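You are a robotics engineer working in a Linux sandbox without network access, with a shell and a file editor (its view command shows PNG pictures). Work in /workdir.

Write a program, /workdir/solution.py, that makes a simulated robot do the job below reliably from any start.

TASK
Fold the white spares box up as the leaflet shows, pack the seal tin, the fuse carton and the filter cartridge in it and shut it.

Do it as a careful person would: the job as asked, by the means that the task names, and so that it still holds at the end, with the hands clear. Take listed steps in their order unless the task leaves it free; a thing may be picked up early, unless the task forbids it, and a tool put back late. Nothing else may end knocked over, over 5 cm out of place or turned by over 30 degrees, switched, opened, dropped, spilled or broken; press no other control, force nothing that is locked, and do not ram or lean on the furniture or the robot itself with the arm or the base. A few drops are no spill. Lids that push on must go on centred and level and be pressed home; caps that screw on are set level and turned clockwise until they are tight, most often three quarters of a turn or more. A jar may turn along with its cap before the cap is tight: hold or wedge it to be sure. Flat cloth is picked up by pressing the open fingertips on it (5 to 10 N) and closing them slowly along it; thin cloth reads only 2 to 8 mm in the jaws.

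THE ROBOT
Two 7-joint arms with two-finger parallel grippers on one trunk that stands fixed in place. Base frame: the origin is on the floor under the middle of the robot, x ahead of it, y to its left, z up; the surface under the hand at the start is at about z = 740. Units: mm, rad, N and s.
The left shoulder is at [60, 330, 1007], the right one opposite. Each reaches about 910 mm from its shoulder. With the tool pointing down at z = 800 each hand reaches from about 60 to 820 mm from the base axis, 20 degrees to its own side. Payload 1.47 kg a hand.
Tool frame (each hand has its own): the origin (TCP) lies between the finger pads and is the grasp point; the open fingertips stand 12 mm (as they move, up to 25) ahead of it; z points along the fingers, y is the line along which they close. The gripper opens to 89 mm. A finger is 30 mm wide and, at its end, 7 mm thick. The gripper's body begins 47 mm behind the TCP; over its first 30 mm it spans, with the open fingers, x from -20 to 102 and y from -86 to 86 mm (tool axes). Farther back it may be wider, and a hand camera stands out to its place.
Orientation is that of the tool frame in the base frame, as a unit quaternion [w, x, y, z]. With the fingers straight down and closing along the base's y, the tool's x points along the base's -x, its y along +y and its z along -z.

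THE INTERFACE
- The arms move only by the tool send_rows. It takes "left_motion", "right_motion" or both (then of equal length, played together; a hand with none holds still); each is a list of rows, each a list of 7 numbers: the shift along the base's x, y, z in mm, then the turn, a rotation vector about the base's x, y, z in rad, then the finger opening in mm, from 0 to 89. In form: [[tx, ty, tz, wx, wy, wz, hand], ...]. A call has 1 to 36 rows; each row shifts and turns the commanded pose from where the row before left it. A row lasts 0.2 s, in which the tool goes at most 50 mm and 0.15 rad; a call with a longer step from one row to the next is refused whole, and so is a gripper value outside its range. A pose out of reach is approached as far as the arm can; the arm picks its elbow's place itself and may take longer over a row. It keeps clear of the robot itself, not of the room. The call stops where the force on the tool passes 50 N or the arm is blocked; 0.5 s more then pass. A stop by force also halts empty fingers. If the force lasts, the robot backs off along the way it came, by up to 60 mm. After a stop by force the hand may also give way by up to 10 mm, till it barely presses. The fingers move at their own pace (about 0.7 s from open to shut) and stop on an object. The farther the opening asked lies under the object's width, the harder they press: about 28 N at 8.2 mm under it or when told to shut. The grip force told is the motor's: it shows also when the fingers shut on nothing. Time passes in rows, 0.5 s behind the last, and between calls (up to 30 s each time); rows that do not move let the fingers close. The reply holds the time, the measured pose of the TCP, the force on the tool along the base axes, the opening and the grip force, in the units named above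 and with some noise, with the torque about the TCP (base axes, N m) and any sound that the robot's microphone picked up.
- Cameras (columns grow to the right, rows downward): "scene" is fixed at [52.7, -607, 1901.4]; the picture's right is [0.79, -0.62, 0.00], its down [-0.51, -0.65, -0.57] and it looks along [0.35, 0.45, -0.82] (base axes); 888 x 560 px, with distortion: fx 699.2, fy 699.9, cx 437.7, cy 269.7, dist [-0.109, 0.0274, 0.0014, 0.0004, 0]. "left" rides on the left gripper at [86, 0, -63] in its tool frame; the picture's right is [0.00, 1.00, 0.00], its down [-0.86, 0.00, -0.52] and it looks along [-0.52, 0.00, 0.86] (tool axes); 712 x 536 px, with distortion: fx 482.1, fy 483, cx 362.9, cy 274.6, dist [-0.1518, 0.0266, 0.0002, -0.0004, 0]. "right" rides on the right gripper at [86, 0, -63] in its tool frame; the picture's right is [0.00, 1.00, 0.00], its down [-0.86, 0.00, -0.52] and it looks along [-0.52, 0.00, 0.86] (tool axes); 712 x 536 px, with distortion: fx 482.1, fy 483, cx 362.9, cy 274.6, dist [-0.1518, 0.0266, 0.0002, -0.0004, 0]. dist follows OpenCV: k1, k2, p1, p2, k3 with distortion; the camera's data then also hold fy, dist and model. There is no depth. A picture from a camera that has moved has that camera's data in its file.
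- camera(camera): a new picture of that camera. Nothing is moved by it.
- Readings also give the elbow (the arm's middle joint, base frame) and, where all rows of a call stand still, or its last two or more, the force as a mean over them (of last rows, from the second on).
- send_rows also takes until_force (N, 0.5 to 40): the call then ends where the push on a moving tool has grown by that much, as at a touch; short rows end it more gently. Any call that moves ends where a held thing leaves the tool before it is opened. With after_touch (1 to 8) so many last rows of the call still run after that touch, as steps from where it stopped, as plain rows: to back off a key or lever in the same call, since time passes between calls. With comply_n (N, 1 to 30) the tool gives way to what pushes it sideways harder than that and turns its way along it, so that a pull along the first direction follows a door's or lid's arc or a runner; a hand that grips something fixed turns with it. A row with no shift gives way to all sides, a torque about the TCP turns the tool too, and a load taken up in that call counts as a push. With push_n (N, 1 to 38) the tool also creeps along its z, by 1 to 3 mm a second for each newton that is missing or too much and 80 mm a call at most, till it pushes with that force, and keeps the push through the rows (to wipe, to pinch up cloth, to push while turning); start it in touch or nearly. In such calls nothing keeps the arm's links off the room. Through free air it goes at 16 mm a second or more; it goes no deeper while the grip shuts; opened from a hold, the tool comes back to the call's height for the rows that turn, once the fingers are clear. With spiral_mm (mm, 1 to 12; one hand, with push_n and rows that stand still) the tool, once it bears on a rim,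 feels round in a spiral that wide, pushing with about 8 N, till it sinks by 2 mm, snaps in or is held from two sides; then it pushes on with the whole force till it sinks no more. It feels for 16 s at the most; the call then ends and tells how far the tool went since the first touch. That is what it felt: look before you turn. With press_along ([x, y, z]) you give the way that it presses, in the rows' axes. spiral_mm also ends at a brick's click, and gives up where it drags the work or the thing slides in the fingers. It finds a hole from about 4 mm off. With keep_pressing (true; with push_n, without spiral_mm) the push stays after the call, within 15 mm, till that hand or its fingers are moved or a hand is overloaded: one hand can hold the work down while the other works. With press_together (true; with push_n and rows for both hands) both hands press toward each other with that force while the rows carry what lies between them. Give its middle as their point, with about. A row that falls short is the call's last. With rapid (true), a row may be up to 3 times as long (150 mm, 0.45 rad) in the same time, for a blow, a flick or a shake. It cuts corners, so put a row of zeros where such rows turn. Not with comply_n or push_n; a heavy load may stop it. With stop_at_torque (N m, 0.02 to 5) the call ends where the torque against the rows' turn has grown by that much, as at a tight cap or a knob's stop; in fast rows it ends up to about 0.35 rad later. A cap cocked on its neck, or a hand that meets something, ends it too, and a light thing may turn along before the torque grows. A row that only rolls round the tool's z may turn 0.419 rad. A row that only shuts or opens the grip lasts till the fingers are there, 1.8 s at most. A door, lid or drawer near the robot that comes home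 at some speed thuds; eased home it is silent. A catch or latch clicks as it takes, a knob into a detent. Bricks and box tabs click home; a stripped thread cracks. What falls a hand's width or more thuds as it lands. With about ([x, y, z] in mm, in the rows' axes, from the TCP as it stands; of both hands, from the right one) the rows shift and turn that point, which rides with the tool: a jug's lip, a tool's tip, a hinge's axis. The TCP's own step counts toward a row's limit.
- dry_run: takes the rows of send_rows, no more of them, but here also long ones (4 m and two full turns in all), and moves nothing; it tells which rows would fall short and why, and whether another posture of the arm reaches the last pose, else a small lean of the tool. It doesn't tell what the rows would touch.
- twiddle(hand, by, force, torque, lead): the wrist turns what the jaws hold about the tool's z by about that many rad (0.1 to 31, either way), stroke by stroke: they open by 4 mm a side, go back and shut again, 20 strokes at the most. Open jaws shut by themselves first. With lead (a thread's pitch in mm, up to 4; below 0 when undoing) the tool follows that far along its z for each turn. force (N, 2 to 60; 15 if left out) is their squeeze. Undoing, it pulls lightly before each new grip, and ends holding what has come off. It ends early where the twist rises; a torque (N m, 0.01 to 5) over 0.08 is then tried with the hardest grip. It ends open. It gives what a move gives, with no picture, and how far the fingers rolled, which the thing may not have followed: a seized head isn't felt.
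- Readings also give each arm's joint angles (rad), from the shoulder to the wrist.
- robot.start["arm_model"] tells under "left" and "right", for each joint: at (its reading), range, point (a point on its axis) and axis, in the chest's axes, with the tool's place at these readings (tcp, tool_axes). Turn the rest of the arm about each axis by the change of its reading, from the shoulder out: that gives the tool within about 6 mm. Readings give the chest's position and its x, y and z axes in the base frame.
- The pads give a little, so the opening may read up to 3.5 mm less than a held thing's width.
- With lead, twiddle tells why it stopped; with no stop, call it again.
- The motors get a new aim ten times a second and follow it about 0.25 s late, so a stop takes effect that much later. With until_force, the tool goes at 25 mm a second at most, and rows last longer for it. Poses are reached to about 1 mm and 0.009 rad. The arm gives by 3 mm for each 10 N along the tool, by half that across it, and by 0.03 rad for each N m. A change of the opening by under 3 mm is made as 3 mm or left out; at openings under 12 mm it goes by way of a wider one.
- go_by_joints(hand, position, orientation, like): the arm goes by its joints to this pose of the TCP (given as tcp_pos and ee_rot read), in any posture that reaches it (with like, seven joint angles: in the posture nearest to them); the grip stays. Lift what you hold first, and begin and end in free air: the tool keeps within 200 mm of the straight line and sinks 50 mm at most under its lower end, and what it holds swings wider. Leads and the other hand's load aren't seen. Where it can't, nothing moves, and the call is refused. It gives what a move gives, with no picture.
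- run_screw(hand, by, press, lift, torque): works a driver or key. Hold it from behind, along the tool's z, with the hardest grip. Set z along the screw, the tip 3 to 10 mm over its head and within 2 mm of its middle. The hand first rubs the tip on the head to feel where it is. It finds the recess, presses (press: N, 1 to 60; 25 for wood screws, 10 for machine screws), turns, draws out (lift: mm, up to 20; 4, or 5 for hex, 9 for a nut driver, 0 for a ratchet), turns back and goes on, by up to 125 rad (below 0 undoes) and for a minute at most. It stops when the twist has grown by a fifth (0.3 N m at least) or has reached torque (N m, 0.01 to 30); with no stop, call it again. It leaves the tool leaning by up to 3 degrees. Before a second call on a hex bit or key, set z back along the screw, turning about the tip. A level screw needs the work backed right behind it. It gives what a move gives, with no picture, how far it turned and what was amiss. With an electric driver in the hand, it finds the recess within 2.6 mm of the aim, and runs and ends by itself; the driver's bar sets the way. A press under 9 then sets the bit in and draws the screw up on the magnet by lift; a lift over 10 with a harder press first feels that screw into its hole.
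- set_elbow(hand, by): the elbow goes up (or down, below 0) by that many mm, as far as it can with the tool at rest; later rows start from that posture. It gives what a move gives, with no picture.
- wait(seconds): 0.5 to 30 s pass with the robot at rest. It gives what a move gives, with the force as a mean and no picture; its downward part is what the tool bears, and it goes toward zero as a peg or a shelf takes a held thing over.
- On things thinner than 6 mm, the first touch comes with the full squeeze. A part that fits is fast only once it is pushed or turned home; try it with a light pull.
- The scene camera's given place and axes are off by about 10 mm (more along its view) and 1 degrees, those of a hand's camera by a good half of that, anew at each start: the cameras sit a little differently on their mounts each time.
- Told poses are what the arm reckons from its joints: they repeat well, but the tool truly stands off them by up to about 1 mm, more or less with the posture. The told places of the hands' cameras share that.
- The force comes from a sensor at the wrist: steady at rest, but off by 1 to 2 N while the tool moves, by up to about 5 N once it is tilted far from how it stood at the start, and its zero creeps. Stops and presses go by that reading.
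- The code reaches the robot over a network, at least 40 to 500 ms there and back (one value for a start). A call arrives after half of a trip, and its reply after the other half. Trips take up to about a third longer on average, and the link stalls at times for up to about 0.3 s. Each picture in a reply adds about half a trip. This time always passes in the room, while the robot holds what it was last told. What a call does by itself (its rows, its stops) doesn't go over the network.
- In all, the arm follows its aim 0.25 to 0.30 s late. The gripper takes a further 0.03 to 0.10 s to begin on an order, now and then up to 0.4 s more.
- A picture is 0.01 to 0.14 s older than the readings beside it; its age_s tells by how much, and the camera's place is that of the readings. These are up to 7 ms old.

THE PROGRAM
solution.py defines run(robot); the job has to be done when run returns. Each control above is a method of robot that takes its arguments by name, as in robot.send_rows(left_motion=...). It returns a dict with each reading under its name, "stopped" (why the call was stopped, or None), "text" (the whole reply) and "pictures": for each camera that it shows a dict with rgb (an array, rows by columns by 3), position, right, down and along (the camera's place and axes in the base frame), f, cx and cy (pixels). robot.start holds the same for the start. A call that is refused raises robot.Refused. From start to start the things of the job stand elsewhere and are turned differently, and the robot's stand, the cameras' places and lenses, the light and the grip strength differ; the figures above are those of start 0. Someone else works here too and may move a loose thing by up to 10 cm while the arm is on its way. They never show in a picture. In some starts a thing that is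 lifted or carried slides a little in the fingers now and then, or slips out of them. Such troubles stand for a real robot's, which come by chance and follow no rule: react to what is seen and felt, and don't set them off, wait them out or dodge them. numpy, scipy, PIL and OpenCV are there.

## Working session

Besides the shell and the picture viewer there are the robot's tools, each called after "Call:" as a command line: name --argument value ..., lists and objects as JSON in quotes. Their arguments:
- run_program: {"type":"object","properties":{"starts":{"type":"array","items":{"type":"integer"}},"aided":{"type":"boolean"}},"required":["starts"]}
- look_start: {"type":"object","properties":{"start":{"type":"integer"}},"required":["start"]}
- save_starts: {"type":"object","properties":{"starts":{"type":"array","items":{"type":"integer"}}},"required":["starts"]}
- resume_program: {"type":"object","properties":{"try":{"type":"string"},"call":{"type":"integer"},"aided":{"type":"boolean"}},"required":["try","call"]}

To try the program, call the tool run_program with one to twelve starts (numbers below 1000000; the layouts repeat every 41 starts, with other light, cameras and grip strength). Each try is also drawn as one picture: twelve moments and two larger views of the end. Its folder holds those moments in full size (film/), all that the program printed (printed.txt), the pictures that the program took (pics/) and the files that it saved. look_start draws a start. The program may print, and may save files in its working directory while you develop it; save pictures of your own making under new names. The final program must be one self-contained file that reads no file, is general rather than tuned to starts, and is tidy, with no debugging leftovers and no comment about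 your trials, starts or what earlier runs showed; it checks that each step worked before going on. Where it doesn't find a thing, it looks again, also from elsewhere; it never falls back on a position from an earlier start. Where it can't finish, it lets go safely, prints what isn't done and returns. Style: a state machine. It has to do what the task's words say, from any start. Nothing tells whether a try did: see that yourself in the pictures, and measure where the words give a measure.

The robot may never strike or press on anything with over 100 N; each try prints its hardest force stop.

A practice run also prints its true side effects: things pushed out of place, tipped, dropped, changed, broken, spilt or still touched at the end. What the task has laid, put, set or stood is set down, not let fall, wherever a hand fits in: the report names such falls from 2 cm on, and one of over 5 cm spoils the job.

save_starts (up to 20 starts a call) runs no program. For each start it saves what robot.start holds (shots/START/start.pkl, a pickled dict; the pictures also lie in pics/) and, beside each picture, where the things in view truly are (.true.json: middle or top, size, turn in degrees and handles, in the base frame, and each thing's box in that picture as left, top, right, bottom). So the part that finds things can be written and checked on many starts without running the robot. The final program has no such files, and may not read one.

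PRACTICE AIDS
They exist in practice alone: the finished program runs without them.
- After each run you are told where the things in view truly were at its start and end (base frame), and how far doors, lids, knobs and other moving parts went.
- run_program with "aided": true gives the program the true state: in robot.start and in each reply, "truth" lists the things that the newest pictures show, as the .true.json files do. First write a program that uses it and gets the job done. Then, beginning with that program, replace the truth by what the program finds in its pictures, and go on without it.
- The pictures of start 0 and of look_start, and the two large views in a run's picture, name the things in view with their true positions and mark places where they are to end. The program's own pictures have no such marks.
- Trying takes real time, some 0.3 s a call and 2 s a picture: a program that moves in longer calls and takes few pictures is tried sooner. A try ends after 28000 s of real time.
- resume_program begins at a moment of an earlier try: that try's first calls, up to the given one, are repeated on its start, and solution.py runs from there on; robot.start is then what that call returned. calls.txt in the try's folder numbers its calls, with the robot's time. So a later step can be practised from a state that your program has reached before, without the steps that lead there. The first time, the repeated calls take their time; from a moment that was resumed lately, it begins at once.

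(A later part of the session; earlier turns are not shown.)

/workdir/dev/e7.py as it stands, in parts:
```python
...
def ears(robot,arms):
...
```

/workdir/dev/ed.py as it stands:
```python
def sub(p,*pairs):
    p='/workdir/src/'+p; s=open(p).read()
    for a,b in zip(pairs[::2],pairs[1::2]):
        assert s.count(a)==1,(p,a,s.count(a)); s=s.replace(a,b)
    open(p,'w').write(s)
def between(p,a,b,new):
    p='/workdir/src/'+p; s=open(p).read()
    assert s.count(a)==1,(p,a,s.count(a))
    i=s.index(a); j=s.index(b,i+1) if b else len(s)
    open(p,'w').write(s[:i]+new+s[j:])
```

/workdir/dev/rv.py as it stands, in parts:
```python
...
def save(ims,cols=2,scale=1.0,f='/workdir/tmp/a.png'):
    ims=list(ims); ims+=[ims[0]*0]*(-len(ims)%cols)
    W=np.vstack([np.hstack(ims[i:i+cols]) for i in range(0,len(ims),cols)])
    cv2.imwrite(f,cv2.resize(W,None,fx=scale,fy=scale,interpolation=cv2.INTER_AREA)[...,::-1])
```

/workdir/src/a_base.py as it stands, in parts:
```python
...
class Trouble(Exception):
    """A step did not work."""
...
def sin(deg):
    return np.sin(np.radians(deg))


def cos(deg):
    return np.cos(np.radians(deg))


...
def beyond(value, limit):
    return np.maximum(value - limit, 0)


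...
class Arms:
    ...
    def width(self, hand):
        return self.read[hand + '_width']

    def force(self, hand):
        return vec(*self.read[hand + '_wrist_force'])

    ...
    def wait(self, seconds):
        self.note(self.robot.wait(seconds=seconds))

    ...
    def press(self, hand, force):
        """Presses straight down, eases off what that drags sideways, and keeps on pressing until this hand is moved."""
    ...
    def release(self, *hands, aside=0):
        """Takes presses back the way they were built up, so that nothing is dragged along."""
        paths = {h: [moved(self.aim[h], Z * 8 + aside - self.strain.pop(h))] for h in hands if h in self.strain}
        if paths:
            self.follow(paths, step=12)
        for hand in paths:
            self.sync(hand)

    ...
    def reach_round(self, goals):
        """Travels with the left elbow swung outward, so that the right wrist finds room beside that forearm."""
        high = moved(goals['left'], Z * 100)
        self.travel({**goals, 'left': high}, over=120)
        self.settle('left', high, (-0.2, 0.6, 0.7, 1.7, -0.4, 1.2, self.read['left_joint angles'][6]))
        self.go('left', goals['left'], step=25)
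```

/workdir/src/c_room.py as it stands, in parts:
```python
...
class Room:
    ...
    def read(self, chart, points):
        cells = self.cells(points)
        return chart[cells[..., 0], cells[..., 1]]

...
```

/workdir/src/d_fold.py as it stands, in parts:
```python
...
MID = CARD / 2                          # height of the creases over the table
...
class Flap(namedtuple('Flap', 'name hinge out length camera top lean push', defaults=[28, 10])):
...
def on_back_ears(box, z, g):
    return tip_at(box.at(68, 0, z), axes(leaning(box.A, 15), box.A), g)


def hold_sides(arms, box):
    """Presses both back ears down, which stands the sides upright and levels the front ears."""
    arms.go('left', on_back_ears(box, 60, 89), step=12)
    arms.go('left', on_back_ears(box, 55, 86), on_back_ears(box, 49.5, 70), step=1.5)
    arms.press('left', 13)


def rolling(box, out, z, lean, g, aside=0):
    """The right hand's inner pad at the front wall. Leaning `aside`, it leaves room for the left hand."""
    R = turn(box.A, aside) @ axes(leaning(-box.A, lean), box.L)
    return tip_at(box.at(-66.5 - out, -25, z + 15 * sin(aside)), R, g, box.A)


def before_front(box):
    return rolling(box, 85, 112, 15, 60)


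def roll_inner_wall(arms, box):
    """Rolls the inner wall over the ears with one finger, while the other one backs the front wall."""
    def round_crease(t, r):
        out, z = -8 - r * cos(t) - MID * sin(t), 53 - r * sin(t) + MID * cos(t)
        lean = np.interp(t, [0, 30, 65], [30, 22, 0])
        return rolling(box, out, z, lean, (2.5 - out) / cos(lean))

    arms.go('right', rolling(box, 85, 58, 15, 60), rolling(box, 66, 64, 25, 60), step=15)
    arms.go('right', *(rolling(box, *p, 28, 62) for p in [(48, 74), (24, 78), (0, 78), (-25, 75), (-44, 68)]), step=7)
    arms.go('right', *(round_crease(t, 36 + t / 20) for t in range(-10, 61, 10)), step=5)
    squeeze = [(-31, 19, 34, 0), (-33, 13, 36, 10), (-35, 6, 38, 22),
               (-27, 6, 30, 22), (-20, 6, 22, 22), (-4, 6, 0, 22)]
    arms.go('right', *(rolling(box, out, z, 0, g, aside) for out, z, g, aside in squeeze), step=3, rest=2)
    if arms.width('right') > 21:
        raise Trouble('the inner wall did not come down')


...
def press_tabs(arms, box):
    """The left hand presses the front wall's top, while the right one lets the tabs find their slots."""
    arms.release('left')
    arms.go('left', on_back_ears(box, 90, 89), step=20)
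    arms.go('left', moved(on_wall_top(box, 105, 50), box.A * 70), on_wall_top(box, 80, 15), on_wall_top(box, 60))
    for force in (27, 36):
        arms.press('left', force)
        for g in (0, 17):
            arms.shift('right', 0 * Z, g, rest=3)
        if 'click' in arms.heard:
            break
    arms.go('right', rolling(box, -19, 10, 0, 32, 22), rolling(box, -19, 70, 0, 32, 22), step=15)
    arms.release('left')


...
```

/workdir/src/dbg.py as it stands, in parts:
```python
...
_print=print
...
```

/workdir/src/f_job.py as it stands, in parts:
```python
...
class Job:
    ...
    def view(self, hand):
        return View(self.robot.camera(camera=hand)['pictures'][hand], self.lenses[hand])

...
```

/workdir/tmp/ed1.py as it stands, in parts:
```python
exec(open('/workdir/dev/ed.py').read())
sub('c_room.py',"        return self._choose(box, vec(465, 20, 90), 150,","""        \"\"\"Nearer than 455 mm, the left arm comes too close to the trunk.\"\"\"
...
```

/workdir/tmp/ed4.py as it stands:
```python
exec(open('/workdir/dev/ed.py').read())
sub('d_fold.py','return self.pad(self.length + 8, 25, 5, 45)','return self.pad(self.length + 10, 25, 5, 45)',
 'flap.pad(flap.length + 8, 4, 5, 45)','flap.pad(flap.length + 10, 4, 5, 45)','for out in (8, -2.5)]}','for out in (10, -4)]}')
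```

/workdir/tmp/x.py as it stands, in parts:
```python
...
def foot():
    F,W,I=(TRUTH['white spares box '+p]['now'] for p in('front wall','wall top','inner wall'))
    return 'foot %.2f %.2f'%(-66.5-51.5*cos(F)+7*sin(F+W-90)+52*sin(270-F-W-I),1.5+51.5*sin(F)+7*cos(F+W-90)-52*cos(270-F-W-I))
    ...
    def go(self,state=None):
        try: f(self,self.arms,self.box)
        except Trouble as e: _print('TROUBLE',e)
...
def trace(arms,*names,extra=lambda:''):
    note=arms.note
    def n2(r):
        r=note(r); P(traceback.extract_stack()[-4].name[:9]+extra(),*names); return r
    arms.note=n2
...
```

Call:
resume_program --try "094_start702" --call 138 --aided true

```text
start 702: the program ran to its end; ended at 321 s after 27 calls; force stops 0; side effects: none; picture: runs/097_start702/film.png
truly, at the start (base frame, mm): white spares box middle [455.0, 99.0, 741.0], turned -98.0 degrees; seal tin middle [652.0, -258.0, 750.0], turned 94.0 degrees; white spares box inside top [457.0, 99.0, 743.0], turned -98.0 degrees; fuse carton middle [421.0, -93.0, 750.0], turned 115.0 degrees; filter cartridge middle [389.0, -227.0, 750.0], turned 43.0 degrees; white spares box right back ear middle [532.0, -19.0, 741.0], turned to 0.0 degrees (shut 90.0, open 0.0); white spares box right side middle [441.0, -7.0, 741.0], turned to -0.0 degrees (shut 90.0, open 0.0); white spares box left side middle [470.0, 205.0, 741.0], turned to -0.0 degrees (shut 90.0, open 0.0); white spares box left front ear middle [378.0, 217.0, 741.0], turned to -0.0 degrees (shut 90.0, open 0.0); white spares box front wall middle [364.0, 111.0, 741.0], turned to -0.0 degrees (shut 90.0, open 0.0); white spares box right lid wing middle [623.0, -21.0, 741.0], turned to 0.0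 degrees (shut 90.0, open 0.0); white spares box right front ear middle [349.0, 5.0, 741.0], turned to -0.0 degrees (shut 90.0, open 0.0); white spares box wall top middle [335.0, 115.0, 741.0], turned to -0.0 degrees (shut 90.0, open 0.0); white spares box left back ear middle [561.0, 193.0, 741.0], turned to 0.0 degrees (shut 90.0, open 0.0); white spares box inner wall middle [307.0, 119.0, 741.0], turned to -0.0 degrees (shut 90.0, open 0.0); white spares box back wall middle [547.0, 87.0, 741.0], turned to -0.0 degrees (shut 90.0, open 0.0)
truly, at the end (base frame, mm): white spares box middle [489.0, 100.0, 742.0], turned -91.0 degrees; seal tin middle [652.0, -258.0, 750.0], turned 94.0 degrees; white spares box inside top [491.0, 100.0, 743.0], turned -91.0 degrees; fuse carton middle [421.0, -93.0, 750.0], turned 115.0 degrees; filter cartridge middle [389.0, -227.0, 750.0], turned 43.0 degrees; white spares box wall top middle [425.0, 101.0, 793.0], turned to 84.8 degrees (shut 90.0, open 0.0); white spares box left front ear middle [427.0, 154.0, 767.0], turned to 89.6 degrees (shut 90.0, open 0.0); white spares box inner wall middle [429.0, 101.0, 768.0], turned to 94.3 degrees (shut 90.0, open 0.0); white spares box front wall middle [422.0, 101.0, 767.0], turned to 89.5 degrees (shut 90.0, open 0.0); white spares box left side middle [491.0, 182.0, 767.0], turned to 89.1 degrees (shut 90.0, open 0.0); white spares box right side middle [487.0, 18.0, 767.0], turned to 89.1 degrees (shut 90.0, open 0.0); white spares box right back ear middle [553.0, 45.0, 767.0], turned to 86.1 degrees (shut 90.0, open 0.0); white spares box left back ear middle [556.0, 152.0, 767.0], turned to 85.0 degrees (shut 90.0, open 0.0); white spares box back wall middle [581.0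, 98.0, 742.0], turned to -0.0 degrees (shut 90.0, open 0.0); worn seal middle [562.0, 338.0, 745.0], turned 90.0 degrees; white spares box lid middle [668.0, 96.0, 742.0], turned to 0.0 degrees (shut 90.0, open 0.0)
truly, parts that move: white spares box right back ear turns from 90 (shut) to 0 (open) degrees: 0 at the start, -25.1 to 162.4 on the way, 86.1 at the end; white spares box right side turns from 90 (shut) to 0 (open) degrees: -0 at the start, -0 to 146.2 on the way, 89.1 at the end; white spares box left side turns from 90 (shut) to 0 (open) degrees: -0 at the start, -0 to 145.4 on the way, 89.1 at the end; white spares box left front ear turns from 90 (shut) to 0 (open) degrees: -0 at the start, -22.8 to 154.9 on the way, 89.6 at the end; white spares box front wall turns from 90 (shut) to 0 (open) degrees: -0 at the start, -0.1 to 90.7 on the way, 89.5 at the end; white spares box right lid wing turns from 90 (shut) to 0 (open) degrees: 0 at the start, -0.3 to 0 on the way, -0.3 at the end; white spares box right front ear turns from 90 (shut) to 0 (open) degrees: -0 at the start, -25.1 to 154.8 on the way, 89.6 at the end; white spares box wall top turns from 90 (shut) to 0 (open) degrees: -0 at the start, -0 to 86.3 on the way, 84.8 at the end
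```

```bash
cd /workdir && cat runs/097_start702/dbg.txt
```

```text
#4 go foot -108.64 92.48 FW=40.8 WT=9.0 IW=41.7 LS=75.5 RS=75.9 |l 68.2,-0.2,58.8 f=1,0,1 w88.9 |r -181.1,-24.5,104.6 f=-0,0,-0 w61.2 box -2.1,-0.8,-0.2 tilt 0 
#5 go foot -110.38 91.65 FW=39.7 WT=9.0 IW=41.7 LS=86.7 RS=83.5 |l 68.2,0.1,49.0 f=1,-1,2 w68.0 |r -181.1,-24.5,104.6 f=-0,-0,0 w61.2 box -2.1,-0.8,-0.2 tilt 0 
#6 go foot -111.01 91.35 FW=39.3 WT=9.0 IW=41.7 LS=88.9 RS=85.3 |l 69.3,0.9,46.5 f=1,0,5 w69.8 |r -181.2,-24.5,104.6 f=-0,-0,0 w61.2 box -2.1,-0.8,-0.2 tilt 0 
#7 go foot -111.32 91.19 FW=39.1 WT=9.0 IW=41.7 LS=92.0 RS=89.3 |l 70.7,1.2,42.8 f=0,1,6 w71.3 |r -159.1,-25.0,52.4 f=0,-0,-0 w61.2 box -2.1,-0.8,-0.2 tilt 0 
#8 go foot -13.37 68.42 FW=90.0 WT=15.4 IW=65.0 LS=92.0 RS=92.0 |l 70.4,-0.5,38.3 f=0,-1,7 w72.0 |r -49.7,-25.0,53.7 f=-1,-0,1 w61.2 box -2.1,-0.8,-0.2 tilt 0 
#9 go foot -35.81 16.19 FW=89.7 WT=19.8 IW=127.1 LS=92.0 RS=92.0 |l 70.2,-0.2,35.6 f=1,0,7 w72.4 |r -52.7,-24.7,19.9 f=-1,0,1 w29.9 box 0.9,-0.7,-0.2 tilt 0 
#10 go foot -35.89 16.35 FW=89.4 WT=19.8 IW=127.1 LS=92.0 RS=92.0 |l 70.2,-0.1,35.6 f=1,0,7 w72.4 |r -52.8,-24.7,20.1 f=-1,-0,3 w29.9 box 0.9,-0.7,-0.2 tilt 0 
#11 go foot -50.44 8.02 FW=90.7 WT=34.1 IW=132.5 LS=91.9 RS=91.9 |l 70.4,0.2,32.9 f=1,1,5 w72.4 |r -62.9,-24.6,12.2 f=-3,-1,1 w18.7 box -4.1,-1.8,-0.2 tilt 1 
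#14 release foot -58.90 5.21 FW=90.7 WT=52.5 IW=125.3 LS=91.9 RS=91.9 |l 69.2,0.1,42.9 f=1,0,2 w69.8 |r -61.7,-24.9,11.7 f=-1,-0,0 w10.4 box 0.9,-2.7,-0.2 tilt 1 
#15 go foot -59.88 4.77 FW=90.6 WT=56.8 IW=122.4 LS=91.8 RS=91.8 |l 67.8,0.2,89.8 f=-0,0,0 w88.9 |r -61.7,-24.7,12.0 f=-1,-0,0 w9.4 box 1.9,-2.7,-0.2 tilt 0 
#16 go foot -59.90 4.65 FW=90.6 WT=57.9 IW=121.4 LS=91.8 RS=91.8 |l -62.2,52.1,68.4 f=1,1,1 w0.0 |r -62.1,-25.0,11.3 f=-1,-1,0 w9.4 box 0.9,-2.7,-0.2 tilt 0 
#17 e foot -59.94 4.57 FW=90.5 WT=58.8 IW=120.6 LS=91.8 RS=91.8 |l -61.4,51.8,65.5 f=-7,0,27 w0.0 |r -61.9,-25.5,10.2 f=1,-1,-0 w9.4 box 1.9,-3.7,-0.2 tilt 1 
#18 e foot -59.91 4.52 FW=90.5 WT=59.3 IW=120.1 LS=91.8 RS=91.8 |l -61.5,52.1,65.4 f=-0,-0,25 w0.0 |r -61.9,-25.4,10.5 f=0,-1,0 w9.4 box 1.9,-3.7,-0.2 tilt 1 
#19 go foot -59.89 4.49 FW=90.5 WT=59.6 IW=119.8 LS=91.8 RS=91.8 |l -61.7,52.5,65.4 f=-1,0,26 w0.0 |r -62.2,-25.1,10.8 f=1,-1,-0 w9.4 box 0.9,-3.7,-1.2 tilt 1 
#20 go foot -53.60 3.64 FW=89.3 WT=72.5 IW=100.6 LS=88.3 RS=88.3 |l -61.9,51.9,64.1 f=-1,-2,28 w0.0 |r -61.6,-24.9,13.9 f=2,1,2 w17.6 box 0.9,-3.7,-1.2 tilt 0 
#21 e foot -53.60 3.64 FW=89.3 WT=72.5 IW=100.6 LS=88.3 RS=88.3 |l -61.8,51.9,64.0 f=-3,-0,36 w0.0 |r -61.7,-24.9,13.9 f=2,1,2 w18.0 box 0.9,-3.7,-1.2 tilt 0 
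#22 e foot -53.60 3.64 FW=89.3 WT=72.5 IW=100.6 LS=88.3 RS=88.3 |l -61.9,51.9,64.0 f=-2,-2,35 w0.0 |r -61.6,-24.9,13.9 f=2,1,2 w17.6 box 0.9,-3.7,-1.2 tilt 0 
#23 go foot -59.95 2.93 FW=90.2 WT=73.8 IW=106.4 LS=88.5 RS=88.5 |l -61.3,52.0,63.8 f=-1,-2,34 w0.0 |r -62.8,-24.6,13.1 f=1,1,1 w9.7 box 0.9,-3.7,-1.2 tilt 0 
   heard #24 click, click ['press_tabs', 'shift']
#24 go foot -59.98 1.53 FW=90.5 WT=85.2 IW=95.3 LS=89.0 RS=89.0 |l -60.6,52.0,62.8 f=0,-2,36 w0.0 |r -62.8,-24.4,11.5 f=-1,-0,1 w17.3 box 0.9,-3.7,-1.2 tilt 0 click, click
#25 go foot -59.97 1.40 FW=90.5 WT=86.3 IW=94.2 LS=89.1 RS=89.1 |l -60.7,52.1,62.7 f=1,-2,35 w0.0 |r -64.0,-24.6,75.5 f=-1,-0,0 w32.4 box 0.9,-3.7,-1.2 tilt 0 
#26 release foot -58.71 1.71 FW=89.5 WT=84.8 IW=94.3 LS=89.1 RS=89.1 |l -67.8,52.7,76.7 f=0,0,0 w0.0 |r -63.8,-24.7,75.3 f=-1,-0,0 w32.4 box -1.1,-1.7,-0.2 tilt 0 
#27 go foot -58.71 1.71 FW=89.5 WT=84.8 IW=94.3 LS=89.1 RS=89.1 |l -67.8,52.6,77.1 f=0,1,0 w0.0 |r -63.8,-24.6,75.3 f=-1,-0,0 w32.4 box -1.1,-1.7,-0.2 tilt 0 
```

```bash
cd /workdir && ls runs/097_start702 runs/097_start702/pics runs/097_start702/film | tail -50
```

```text
runs/097_start702:
calls.txt
dbg.txt
film
film.png
log.pkl
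pics
printed.txt
room.pkl
solution.py

runs/097_start702/film:
00_0s.png
01_20s.png
02_39s.png
03_62s.png
04_83s.png
05_101s.png
06_129s.png
07_159s.png
08_195s.png
09_232s.png
10_278s.png
11_321s.png

runs/097_start702/pics:
169_right.json
169_right.png
183_left.json
183_left.png
184_right.json
184_right.png
```

```bash
cd /workdir && ls runs/097_start702/pics; python -c "
from PIL import Image
import glob
fs=sorted(glob.glob('runs/097_start702/pics/*.png'))[-2:]
im=Image.new('RGB',(1424,536))
for i,f in enumerate(fs): im.paste(Image.open(f),(712*i,0))
im.save('tmp/v.png')"
```

```text
169_right.json
169_right.png
183_left.json
183_left.png
184_right.json
184_right.png
```

View /workdir/tmp/v.png

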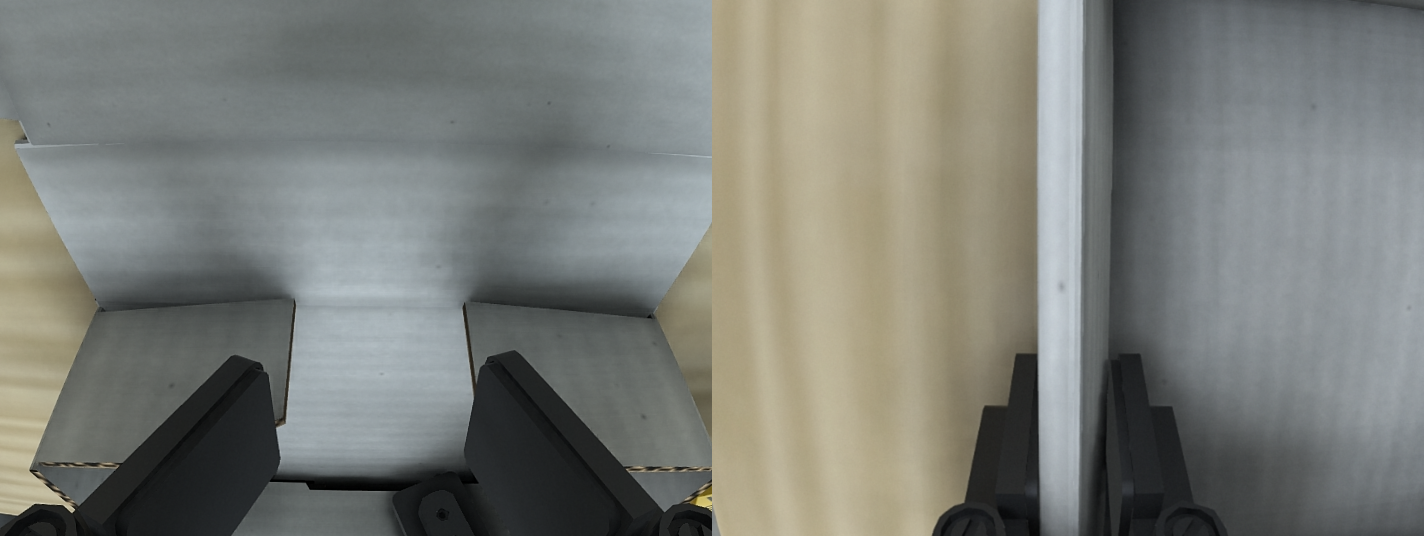

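```bash
cd /workdir && cp -r src old/src_094 && python - <<'EOF'
exec(open('/workdir/dev/ed.py').read())
sub('d_fold.py','''    """Presses both back ears down, which stands the sides upright and levels the front ears."""
    arms.go('left', on_back_ears(box, 60, 89), step=12)
    arms.go('left', on_back_ears(box, 55, 86), on_back_ears(box, 49.5, 70), step=1.5)
    arms.press('left', 13)
''','''    """Pushes both back ears down, which stands the sides upright and levels the front ears.

    The hand keeps its height, not its force: on the ears' slanting edges the fingertips curl in.
    """
    arms.go('left', on_back_ears(box, 60, 89), step=12)
    free = arms.force('left')
    arms.go('left', *(on_back_ears(box, z, g) for z, g in ((55, 86), (49.5, 72), (40, 72))), step=1.5)
    if (arms.force('left') - free)[2] < 2:
        raise Trouble('the fingers missed the back ears')
''',
'''    if arms.width('right') > 21:''','''    if arms.width('right') > 27:''',
'''    arms.release('left')
    arms.go('left', on_back_ears(box, 90, 89), step=20)''','''    arms.go('left', on_back_ears(box, 90, 89), step=12)''')
EOF
cat > tmp/e.py <<'EOF'
@only
def e(self,arms,box):
    arms.reach_round({'right': before_front(box), 'left': on_back_ears(box, 80, 89)})
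    trace(arms,'front wall','wall top','inner wall','left side','right side',extra=lambda:' '+foot())
    hold_sides(arms,box)
    try: roll_inner_wall(arms, box)
    except Trouble as t: _print('T',t)
    self.view('left'); self.view('right')
    press_tabs(arms, box)
    arms.wait(2)
EOF
X="tmp/x.py tmp/e.py" python dev/res.py 094_start339 160 roll_front
```

```text
(no output)
```

Call:
resume_program --try "094_start339" --call 160 --aided true

```text
start 339: the program ran to its end; ended at 375 s after 23 calls; force stops 0; side effects: none; picture: runs/098_start339/film.png
truly, at the start (base frame, mm): white spares box middle [446.0, 20.0, 741.0], turned -85.0 degrees; seal tin middle [605.0, -186.0, 750.0], turned -36.0 degrees; white spares box inside top [447.0, 20.0, 743.0], turned -85.0 degrees; fuse carton middle [450.0, -268.0, 750.0], turned -65.0 degrees; filter cartridge middle [529.0, -254.0, 750.0], turned 173.0 degrees; white spares box left side middle [437.0, 127.0, 741.0], turned to -0.0 degrees (shut 90.0, open 0.0); white spares box back wall middle [538.0, 28.0, 741.0], turned to -0.0 degrees (shut 90.0, open 0.0); white spares box left back ear middle [528.0, 135.0, 741.0], turned to 0.0 degrees (shut 90.0, open 0.0); white spares box front wall middle [354.0, 12.0, 741.0], turned to -0.0 degrees (shut 90.0, open 0.0); white spares box left front ear middle [344.0, 119.0, 741.0], turned to -0.0 degrees (shut 90.0, open 0.0); white spares box wall top middle [325.0, 10.0, 741.0], turned to -0.0 degrees (shut 90.0, open 0.0); white spares box right side middle [455.0, -87.0, 741.0], turned to -0.0 degrees (shut 90.0, open 0.0); white spares box right back ear middle [546.0, -79.0, 741.0], turned to 0.0 degrees (shut 90.0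, open 0.0); white spares box lid middle [624.0, 36.0, 741.0], turned to -0.0 degrees (shut 90.0, open 0.0); white spares box inner wall middle [297.0, 7.0, 741.0], turned to -0.0 degrees (shut 90.0, open 0.0); white spares box left lid wing middle [619.0, 131.0, 741.0], turned to 0.0 degrees (shut 90.0, open 0.0)
truly, at the end (base frame, mm): white spares box middle [490.0, 38.0, 742.0], turned -90.0 degrees; seal tin middle [605.0, -186.0, 750.0], turned -36.0 degrees; white spares box inside top [492.0, 38.0, 743.0], turned -90.0 degrees; fuse carton middle [450.0, -268.0, 750.0], turned -65.0 degrees; filter cartridge middle [529.0, -254.0, 750.0], turned 173.0 degrees; white spares box wall top middle [427.0, 38.0, 793.0], turned to 86.6 degrees (shut 90.0, open 0.0); white spares box left front ear middle [427.0, 90.0, 767.0], turned to 89.6 degrees (shut 90.0, open 0.0); white spares box right front ear middle [427.0, -15.0, 767.0], turned to 89.6 degrees (shut 90.0, open 0.0); white spares box inner wall middle [430.0, 38.0, 768.0], turned to 92.6 degrees (shut 90.0, open 0.0); white spares box front wall middle [423.0, 38.0, 767.0], turned to 89.4 degrees (shut 90.0, open 0.0); white spares box left side middle [490.0, 120.0, 767.0], turned to 89.2 degrees (shut 90.0, open 0.0); white spares box right side middle [490.0, -44.0, 767.0], turned to 89.2 degrees (shut 90.0, open 0.0); white spares box right back ear middle [556.0, -16.0, 768.0], turned to 84.8 degrees (shut 90.0, open 0.0); white spares box left back ear middle [556.0, 91.0, 768.0], turned to 85.0 degrees (shut 90.0, open 0.0); white spares box back wall middle [582.0, 38.0, 742.0], turned to -0.3 degrees (shut 90.0, open 0.0); worn seal middle [522.0, 288.0, 745.0], turned 90.0 degrees
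truly, parts that move: white spares box left side turns from 90 (shut) to 0 (open) degrees: -0 at the start, -0 to 92 on the way, 89.2 at the end; white spares box back wall turns from 90 (shut) to 0 (open) degrees: -0 at the start, -0.4 to 0.4 on the way, -0.3 at the end; white spares box left back ear turns from 90 (shut) to 0 (open) degrees: 0 at the start, 0 to 85.2 on the way, 85 at the end; white spares box front wall turns from 90 (shut) to 0 (open) degrees: -0 at the start, -0 to 90.6 on the way, 89.4 at the end; white spares box left front ear turns from 90 (shut) to 0 (open) degrees: -0 at the start, -0 to 90.8 on the way, 89.6 at the end; white spares box wall top turns from 90 (shut) to 0 (open) degrees: -0 at the start, -0 to 87.7 on the way, 86.6 at the end; white spares box right side turns from 90 (shut) to 0 (open) degrees: -0 at the start, -0 to 91.9 on the way, 89.2 at the end; white spares box right back ear turns from 90 (shut) to 0 (open) degrees: 0 at the start, 0 to 85.5 on the way, 84.8 at the end
```

```bash
cd /workdir && cat runs/098_start339/dbg.txt; python -c "
from PIL import Image
import glob
fs=sorted(glob.glob('runs/098_start339/pics/*.png'))[-2:]
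im=Image.new('RGB',(1424,536))
for i,f in enumerate(fs): im.paste(Image.open(f),(712*i,0))
im.resize((1068,402)).save('tmp/v.png')"
```

```text
#4 go foot -118.43 91.27 FW=40.0 WT=8.8 IW=32.5 LS=76.3 RS=76.2 |l 67.6,-0.1,60.8 f=-0,-0,1 w88.9 |r -180.2,-23.9,104.9 f=-0,-0,0 w59.3 box -0.6,-0.5,0.7 tilt 0 
#5 go foot -121.22 89.60 FW=38.2 WT=8.8 IW=32.5 LS=92.0 RS=91.1 |l 69.1,-0.7,44.1 f=0,-0,6 w73.7 |r -180.2,-23.9,104.9 f=-0,-0,1 w59.3 box -0.6,-0.5,0.7 tilt 0 
#6 go foot -121.22 89.60 FW=38.2 WT=8.8 IW=32.5 LS=92.0 RS=91.2 |l 68.9,-0.7,44.0 f=0,0,6 w73.7 |r -159.1,-24.9,51.3 f=-1,-1,1 w59.3 box -0.6,-0.5,0.7 tilt 0 
#7 go foot -12.90 70.75 FW=90.5 WT=19.2 IW=57.9 LS=92.0 RS=91.7 |l 68.8,-0.3,43.6 f=0,0,5 w73.3 |r -49.7,-26.2,53.9 f=-2,-0,2 w62.3 box 0.4,-0.5,0.7 tilt 0 
#8 go foot -35.20 17.81 FW=88.2 WT=18.9 IW=126.5 LS=92.0 RS=91.9 |l 68.6,-0.4,43.5 f=-0,0,5 w73.3 |r -53.4,-26.6,19.6 f=-0,-0,2 w31.2 box 0.4,-0.5,0.7 tilt 0 
#9 go foot -59.57 4.99 FW=90.6 WT=54.7 IW=124.0 LS=91.9 RS=91.9 |l 68.5,-1.2,43.4 f=0,-1,5 w73.3 |r -64.1,-26.0,10.2 f=-2,1,-0 w9.5 box -0.6,-2.5,0.7 tilt 0 
#12 go foot -59.97 4.61 FW=90.5 WT=58.4 IW=121.0 LS=91.8 RS=91.8 |l 67.8,-0.2,90.2 f=-1,-0,0 w88.9 |r -63.1,-26.0,10.6 f=0,-0,-0 w9.1 box 1.4,-3.5,-0.3 tilt 0 
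#13 go foot -59.92 4.54 FW=90.5 WT=59.1 IW=120.3 LS=91.8 RS=91.8 |l -62.0,52.0,69.9 f=0,-1,-0 w0.0 |r -63.3,-26.0,10.6 f=1,-0,-0 w9.1 box 1.4,-3.5,-0.3 tilt 0 
#14 e foot -59.94 4.41 FW=90.5 WT=60.3 IW=119.2 LS=91.8 RS=91.8 |l -60.9,51.6,65.6 f=-9,2,27 w0.0 |r -62.6,-26.6,9.7 f=3,-2,-0 w9.5 box 1.4,-4.5,-0.3 tilt 0 
#15 e foot -59.97 4.31 FW=90.4 WT=61.4 IW=118.2 LS=91.7 RS=91.7 |l -61.2,52.1,65.7 f=1,-2,22 w0.0 |r -63.4,-26.7,10.4 f=1,-2,-0 w9.5 box 1.4,-4.5,-0.3 tilt 1 
#16 go foot -59.93 4.22 FW=90.4 WT=62.2 IW=117.4 LS=91.7 RS=91.7 |l -61.1,52.1,65.5 f=-1,-0,26 w0.0 |r -63.5,-26.6,10.0 f=1,-3,-0 w9.5 box 1.4,-4.5,-0.3 tilt 0 
#17 go foot -55.92 3.55 FW=89.6 WT=70.6 IW=105.0 LS=88.3 RS=88.3 |l -61.3,51.9,64.9 f=-2,-0,27 w0.0 |r -63.1,-26.0,11.3 f=0,-1,-0 w16.3 box 1.4,-4.5,-0.3 tilt 0 
#18 e foot -55.93 3.50 FW=90.5 WT=69.6 IW=106.0 LS=88.3 RS=88.3 |l -60.3,51.7,64.6 f=-4,1,36 w0.0 |r -63.1,-26.0,11.4 f=0,-1,-0 w16.3 box 1.4,-4.5,-0.3 tilt 0 
#19 go foot -59.92 3.12 FW=90.3 WT=72.1 IW=108.0 LS=88.6 RS=88.6 |l -60.3,51.6,64.3 f=-4,1,36 w0.0 |r -63.3,-26.2,11.4 f=2,0,-0 w9.1 box 1.4,-4.5,-0.3 tilt 0 
   heard #20 click, click ['press_tabs', 'shift']
#20 go foot -59.97 1.48 FW=90.5 WT=85.6 IW=94.9 LS=89.0 RS=89.0 |l -59.5,51.5,63.3 f=-1,-0,35 w0.0 |r -62.6,-25.8,11.6 f=0,-0,-0 w17.1 box 1.4,-4.5,-0.3 tilt 0 click, click
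#21 go foot -59.96 1.23 FW=90.5 WT=87.7 IW=92.8 LS=89.1 RS=89.1 |l -59.4,51.5,63.1 f=-1,-1,35 w0.0 |r -63.9,-26.3,75.2 f=1,-1,-1 w32.3 box 1.4,-4.5,-0.3 tilt 0 
#22 release foot -58.79 1.50 FW=89.4 WT=86.6 IW=92.6 LS=89.2 RS=89.2 |l -68.3,53.3,75.5 f=-0,-1,-1 w0.0 |r -63.8,-25.8,74.8 f=1,-1,-1 w31.9 box -4.6,-2.4,-0.3 tilt 0 
#23 go foot -58.79 1.50 FW=89.4 WT=86.6 IW=92.6 LS=89.2 RS=89.2 |l -68.2,53.1,75.6 f=-0,-1,-1 w0.0 |r -64.2,-25.9,74.8 f=0,-1,-0 w31.9 box -4.6,-2.4,-0.3 tilt 0 
```

View /workdir/tmp/v.png

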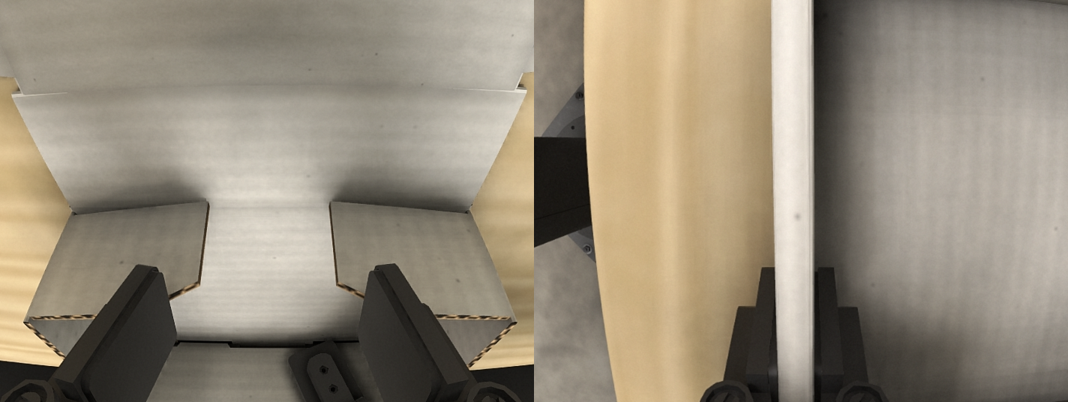

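```bash
cd /workdir && python - <<'EOF'
exec(open('/workdir/dev/ed.py').read())
sub('d_fold.py','''    def round_crease(t, r):
        out, z = -8 - r * cos(t) - MID * sin(t), 53 - r * sin(t) + MID * cos(t)
        lean = np.interp(t, [0, 30, 65], [30, 22, 0])
        return rolling(box, out, z, lean, (2.5 - out) / cos(lean))
''','''    def round_crease(t, r):
        out, z = -8 - r * cos(t) - MID * sin(t), 53 - r * sin(t) + MID * cos(t)
        lean = np.degrees(np.arctan2(beyond(z, 45), 2.5 - out))
        return rolling(box, out, z, lean, (2.5 - out) / cos(lean))
''',
'''for p in [(48, 74), (24, 78), (0, 78), (-25, 75), (-44, 68)]), step=7)
    arms.go('right', *(round_crease(t, 36 + t / 20) for t in range(-10, 61, 10)), step=5)''',
'''for p in [(48, 74), (24, 78), (0, 78), (-25, 75)]), step=7)
    arms.go('right', *(round_crease(t, 36 + abs(t) / 20) for t in range(-25, 66, 10)), step=5)''',
'for force in (27, 36):','for force in (27, 36, 38):')
EOF
grep -n "roll_front\|Trouble in" runs/094_start339/dbg.txt runs/094_start702/dbg.txt | head -20
X="tmp/x.py tmp/e.py" python dev/res.py 094_start339 183 roll_front
```

```text
runs/094_start339/dbg.txt:18:roll_front #171 t355  FW=90 IW=116 LBE=92 LFE=90 LS=86 RBE=92 RFE=90 RS=86 WT=45 @495,41,0
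runs/094_start339/dbg.txt:19:Trouble in roll_front: the inner wall did not come down
runs/094_start339/dbg.txt:22:roll_front #194 t416  FW=67 IW=102 LBE=104 LFE=89 LS=92 RBE=104 RFE=89 RS=92 WT=18 @496,32,-2
runs/094_start339/dbg.txt:23:Trouble in roll_front: the inner wall did not come down
runs/094_start339/dbg.txt:26:roll_front #217 t471  FW=43 IW=87 LBE=137 LFE=79 LS=83 RBE=118 RFE=79 RS=83 WT=28 @517,26,-3
runs/094_start339/dbg.txt:27:Trouble in roll_front: the inner wall did not come down
runs/094_start339/dbg.txt:30:roll_front #241 t526  FW=32 IW=56 LBE=142 LS=68 RFE=65 RS=71 WT=34 @540,19,-2 TILT1
runs/094_start339/dbg.txt:31:Trouble in roll_front: the inner wall did not come down
runs/094_start339/dbg.txt:37:Giving up at roll_front.
runs/094_start702/dbg.txt:15:roll_front #150 t299  FW=91 IW=134 LBE=84 LFE=90 LS=92 RBE=84 RFE=90 RS=91 WT=29 @484,99,-2
runs/094_start702/dbg.txt:16:Trouble in roll_front: the inner wall did not come down
runs/094_start702/dbg.txt:23:roll_front #188 t372  BW=-1 FW=52 IW=100 LBE=133 LFE=84 LLW=1 LS=81 RBE=120 RFE=85 RS=87 @499,50,-9 TILT4
runs/094_start702/dbg.txt:24:Trouble in roll_front: the inner wall did not come down
runs/094_start702/dbg.txt:27:roll_front #211 t427  FW=67 IW=107 LBE=126 LFE=90 LS=91 RBE=115 RFE=93 RS=91 WT=13 @497,47,-8 TILT1
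runs/094_start702/dbg.txt:28:Trouble in roll_front: the inner wall did not come down
runs/094_start702/dbg.txt:31:roll_front #234 t475  FW=60 IW=110 LBE=115 LFE=89 LS=92 RBE=114 RFE=98 RS=90 WT=10 @500,42,-7
runs/094_start702/dbg.txt:32:Trouble in roll_front: the inner wall did not come down
runs/094_start702/dbg.txt:35:Giving up at roll_front.
```

Call:
resume_program --try "094_start339" --call 183 --aided true

```text
start 339: the program ran to its end; ended at 441 s after 30 calls; force stops 0; side effects: spares box inner is still touched; picture: runs/099_start339/film.png
truly, at the start (base frame, mm): white spares box middle [446.0, 20.0, 741.0], turned -85.0 degrees; seal tin middle [605.0, -186.0, 750.0], turned -36.0 degrees; white spares box inside top [447.0, 20.0, 743.0], turned -85.0 degrees; fuse carton middle [450.0, -268.0, 750.0], turned -65.0 degrees; filter cartridge middle [529.0, -254.0, 750.0], turned 173.0 degrees; white spares box left side middle [437.0, 127.0, 741.0], turned to -0.0 degrees (shut 90.0, open 0.0); white spares box back wall middle [538.0, 28.0, 741.0], turned to -0.0 degrees (shut 90.0, open 0.0); white spares box left back ear middle [528.0, 135.0, 741.0], turned to 0.0 degrees (shut 90.0, open 0.0); white spares box front wall middle [354.0, 12.0, 741.0], turned to -0.0 degrees (shut 90.0, open 0.0); white spares box left front ear middle [344.0, 119.0, 741.0], turned to -0.0 degrees (shut 90.0, open 0.0); white spares box wall top middle [325.0, 10.0, 741.0], turned to -0.0 degrees (shut 90.0, open 0.0); white spares box right side middle [455.0, -87.0, 741.0], turned to -0.0 degrees (shut 90.0, open 0.0); white spares box right back ear middle [546.0, -79.0, 741.0], turned to 0.0 degrees (shut 90.0, open 0.0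); white spares box lid middle [624.0, 36.0, 741.0], turned to -0.0 degrees (shut 90.0, open 0.0); white spares box inner wall middle [297.0, 7.0, 741.0], turned to -0.0 degrees (shut 90.0, open 0.0); white spares box left lid wing middle [619.0, 131.0, 741.0], turned to 0.0 degrees (shut 90.0, open 0.0)
truly, at the end (base frame, mm): white spares box middle [536.0, 24.0, 743.0], turned -97.0 degrees; seal tin middle [605.0, -186.0, 750.0], turned -36.0 degrees; white spares box inside top [537.0, 24.0, 744.0], turned -97.0 degrees; fuse carton middle [450.0, -268.0, 750.0], turned -65.0 degrees; filter cartridge middle [529.0, -254.0, 750.0], turned 173.0 degrees; white spares box inner wall middle [434.0, 37.0, 803.0], turned to 51.5 degrees (shut 90.0, open 0.0); white spares box wall top middle [427.0, 38.0, 776.0], turned to 20.1 degrees (shut 90.0, open 0.0); white spares box left front ear middle [474.0, 91.0, 772.0], turned to 78.3 degrees (shut 90.0, open 0.0); white spares box right front ear middle [453.0, -29.0, 775.0], turned to 66.0 degrees (shut 90.0, open 0.0); white spares box front wall middle [449.0, 35.0, 758.0], turned to 37.6 degrees (shut 90.0, open 0.0); white spares box left side middle [546.0, 111.0, 767.0], turned to 78.2 degrees (shut 90.0, open 0.0); white spares box right side middle [524.0, -64.0, 768.0], turned to 73.1 degrees (shut 90.0, open 0.0); white spares box right back ear middle [593.0, -45.0, 776.0], turned to 84.5 degrees (shut 90.0, open 0.0); white spares box left back ear middle [608.0, 75.0, 773.0], turned to 84.6 degrees (shut 90.0, open 0.0); worn seal middle [522.0, 288.0, 745.0], turned 90.0 degrees; white spares box back wall middle [627.0, 13.0, 743.0], turned to -0.2 degrees (shut 90.0, open 0.0)
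truly, parts that move: white spares box left side turns from 90 (shut) to 0 (open) degrees: -0 at the start, -0 to 92 on the way, 78.2 at the end; white spares box back wall turns from 90 (shut) to 0 (open) degrees: -0 at the start, -0.8 to 7.4 on the way, -0.2 at the end; white spares box left back ear turns from 90 (shut) to 0 (open) degrees: 0 at the start, 0 to 115.1 on the way, 84.6 at the end; white spares box front wall turns from 90 (shut) to 0 (open) degrees: -0 at the start, -0 to 90.8 on the way, 37.6 at the end; white spares box left front ear turns from 90 (shut) to 0 (open) degrees: -0 at the start, -0 to 92.4 on the way, 78.3 at the end; white spares box wall top turns from 90 (shut) to 0 (open) degrees: -0 at the start, -0 to 52.5 on the way, 20.1 at the end; white spares box right side turns from 90 (shut) to 0 (open) degrees: -0 at the start, -0 to 92 on the way, 73.1 at the end; white spares box right back ear turns from 90 (shut) to 0 (open) degrees: 0 at the start, 0 to 112.2 on the way, 84.5 at the end
T the inner wall did not come down
```

```bash
cd /workdir && cat runs/099_start339/dbg.txt
```

```text
#4 go foot -59.32 79.77 FW=50.9 WT=25.0 IW=66.8 LS=70.5 RS=70.5 |l 68.2,0.4,59.5 f=-0,-0,1 w88.9 |r -180.3,-25.4,103.1 f=-0,-0,0 w58.9 box -0.3,-0.4,-0.0 tilt 0 
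#5 go foot -61.51 79.94 FW=49.3 WT=25.0 IW=66.8 LS=91.3 RS=90.4 |l 69.0,-0.5,42.6 f=-0,-0,5 w70.7 |r -180.4,-25.4,103.1 f=0,-0,1 w58.9 box -0.3,-0.4,-0.0 tilt 0 
#6 go foot -61.51 79.94 FW=49.3 WT=25.0 IW=66.8 LS=91.8 RS=90.8 |l 68.9,-0.5,42.1 f=-0,-0,5 w70.7 |r -159.5,-25.1,51.7 f=-0,-1,0 w58.9 box -0.3,-0.4,-0.0 tilt 0 
#7 go foot -50.42 78.50 FW=57.5 WT=25.0 IW=66.7 LS=91.9 RS=91.0 |l 69.1,-0.5,41.8 f=0,-0,4 w70.7 |r -68.3,-24.9,60.8 f=-1,-0,1 w61.9 box -0.3,-0.4,-0.0 tilt 0 
#8 go foot -42.73 52.67 FW=57.8 WT=25.8 IW=95.7 LS=91.9 RS=91.9 |l 67.9,-0.6,41.6 f=-1,-0,5 w70.3 |r -46.6,-23.0,32.3 f=4,-2,18 w53.2 box 23.7,-0.6,-0.0 tilt 0 
#9 go foot -43.31 52.96 FW=57.1 WT=26.2 IW=95.3 LS=91.9 RS=92.0 |l 68.0,-1.5,41.8 f=-1,-1,5 w70.7 |r -52.7,-22.5,23.9 f=8,4,15 w53.2 box 17.9,-6.8,-0.0 tilt 0 
#12 go foot -58.26 62.76 FW=42.9 WT=28.7 IW=86.3 LS=81.6 RS=83.0 |l 67.5,0.2,89.5 f=-0,-1,0 w88.9 |r -61.6,-26.2,13.6 f=1,-1,4 w47.5 box 24.1,-11.6,-1.0 tilt 0 
#13 go foot -58.04 63.30 FW=43.3 WT=28.9 IW=85.4 LS=80.9 RS=82.5 |l -62.2,51.8,68.7 f=0,-1,-0 w0.0 |r -62.0,-25.9,14.0 f=0,-1,4 w47.5 box 23.1,-10.6,-1.0 tilt 0 
#14 e foot -58.21 63.29 FW=42.6 WT=33.0 IW=81.6 LS=81.1 RS=82.7 |l -61.3,52.3,61.7 f=-9,2,27 w0.0 |r -62.0,-25.8,13.8 f=2,1,2 w47.5 box 23.1,-10.6,-1.0 tilt 0 
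#15 e foot -58.37 62.99 FW=42.1 WT=34.7 IW=80.4 LS=81.4 RS=82.9 |l -61.7,52.3,61.5 f=0,-3,23 w0.0 |r -62.2,-25.9,13.6 f=1,1,0 w47.9 box 24.1,-11.6,-1.0 tilt 0 
#16 e foot -58.45 62.78 FW=41.9 WT=35.0 IW=80.4 LS=81.6 RS=83.1 |l -61.8,52.2,61.1 f=-3,0,27 w0.0 |r -62.3,-25.5,13.3 f=0,0,-0 w47.9 box 24.1,-10.6,-1.0 tilt 0 
#17 go foot -58.63 62.58 FW=41.6 WT=35.3 IW=80.4 LS=81.9 RS=83.3 |l -61.8,52.1,61.0 f=-3,0,27 w0.0 |r -62.4,-25.6,13.2 f=0,0,-0 w47.9 box 24.1,-11.6,-1.0 tilt 0 
#18 go foot -58.75 62.44 FW=41.4 WT=35.5 IW=80.4 LS=82.1 RS=83.4 |l -61.9,52.4,60.9 f=-2,-0,26 w0.0 |r -62.3,-25.6,13.0 f=0,-0,-0 w47.9 box 24.1,-11.6,-1.0 tilt 0 
#19 e foot -58.99 62.19 FW=40.7 WT=38.2 IW=78.2 LS=82.5 RS=83.7 |l -61.8,52.4,60.4 f=-6,1,36 w0.0 |r -62.4,-25.7,12.6 f=1,-0,-0 w47.9 box 24.1,-11.6,-1.0 tilt 0 
#20 e foot -59.18 61.83 FW=40.3 WT=38.7 IW=78.2 LS=82.9 RS=84.0 |l -62.4,52.2,60.2 f=-3,-2,36 w0.0 |r -62.4,-25.7,12.6 f=-1,-1,-0 w47.9 box 24.1,-11.6,-1.0 tilt 1 
#21 go foot -59.57 61.50 FW=39.7 WT=39.2 IW=78.2 LS=83.3 RS=84.3 |l -62.6,52.4,59.8 f=-3,-2,35 w0.0 |r -62.5,-25.6,12.4 f=-0,-0,-0 w47.5 box 25.1,-10.5,-1.0 tilt 1 
#22 go foot -59.96 61.16 FW=39.1 WT=39.7 IW=78.2 LS=83.8 RS=84.6 |l -62.8,52.3,59.2 f=-3,-2,34 w0.0 |r -62.8,-25.6,12.2 f=-0,0,-0 w47.5 box 25.1,-10.5,-1.0 tilt 1 
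#23 e foot -60.39 60.82 FW=38.2 WT=42.1 IW=76.4 LS=84.3 RS=84.9 |l -62.8,52.4,58.6 f=-6,-0,37 w0.0 |r -62.8,-25.6,12.0 f=-0,0,-0 w47.5 box 25.1,-10.5,-1.0 tilt 1 
#24 e foot -60.82 60.55 FW=37.6 WT=42.5 IW=76.4 LS=84.7 RS=85.1 |l -64.5,52.2,57.6 f=-5,-2,36 w0.0 |r -63.8,-25.6,12.0 f=-2,-0,-0 w46.4 box 26.1,-10.5,-1.0 tilt 3 
#25 go foot -61.72 60.19 FW=36.0 WT=46.5 IW=73.1 LS=85.3 RS=85.5 |l -65.7,52.1,55.9 f=-7,-2,38 w0.0 |r -63.5,-25.8,11.4 f=-2,-0,-0 w45.6 box 27.0,-9.5,-0.0 tilt 4 
#26 go foot -62.93 59.77 FW=33.8 WT=52.5 IW=67.9 LS=85.9 RS=85.9 |l -67.4,52.4,53.0 f=-8,-1,35 w0.0 |r -64.2,-25.9,10.2 f=-1,1,-1 w42.9 box 29.0,-9.4,-0.0 tilt 8 
#27 go foot -93.95 85.82 FW=35.4 WT=21.2 IW=54.1 LS=78.3 RS=73.3 |l -70.7,54.3,25.7 f=-0,-0,-0 w0.0 |r -62.8,-25.2,59.6 f=1,-1,-0 w32.3 box 49.3,-16.7,-5.0 tilt 1 
#28 go foot -94.63 87.78 FW=37.2 WT=20.1 IW=51.4 LS=78.2 RS=73.1 |l -70.7,54.4,25.7 f=-0,-0,-0 w0.0 |r -63.0,-25.2,75.2 f=1,-0,-0 w32.3 box 48.3,-16.7,-5.0 tilt 1 
#29 release foot -94.18 87.93 FW=37.5 WT=20.1 IW=51.4 LS=78.2 RS=73.1 |l -69.8,53.6,57.2 f=0,-1,-0 w0.0 |r -63.2,-25.1,75.0 f=1,-0,-0 w32.3 box 48.3,-16.7,-5.0 tilt 1 
#30 go foot -93.94 87.95 FW=37.6 WT=20.1 IW=51.5 LS=78.2 RS=73.1 |l -69.3,53.6,57.3 f=0,-1,-1 w0.0 |r -63.1,-25.1,75.0 f=1,-0,-0 w32.3 box 48.3,-16.7,-5.0 tilt 1 
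```

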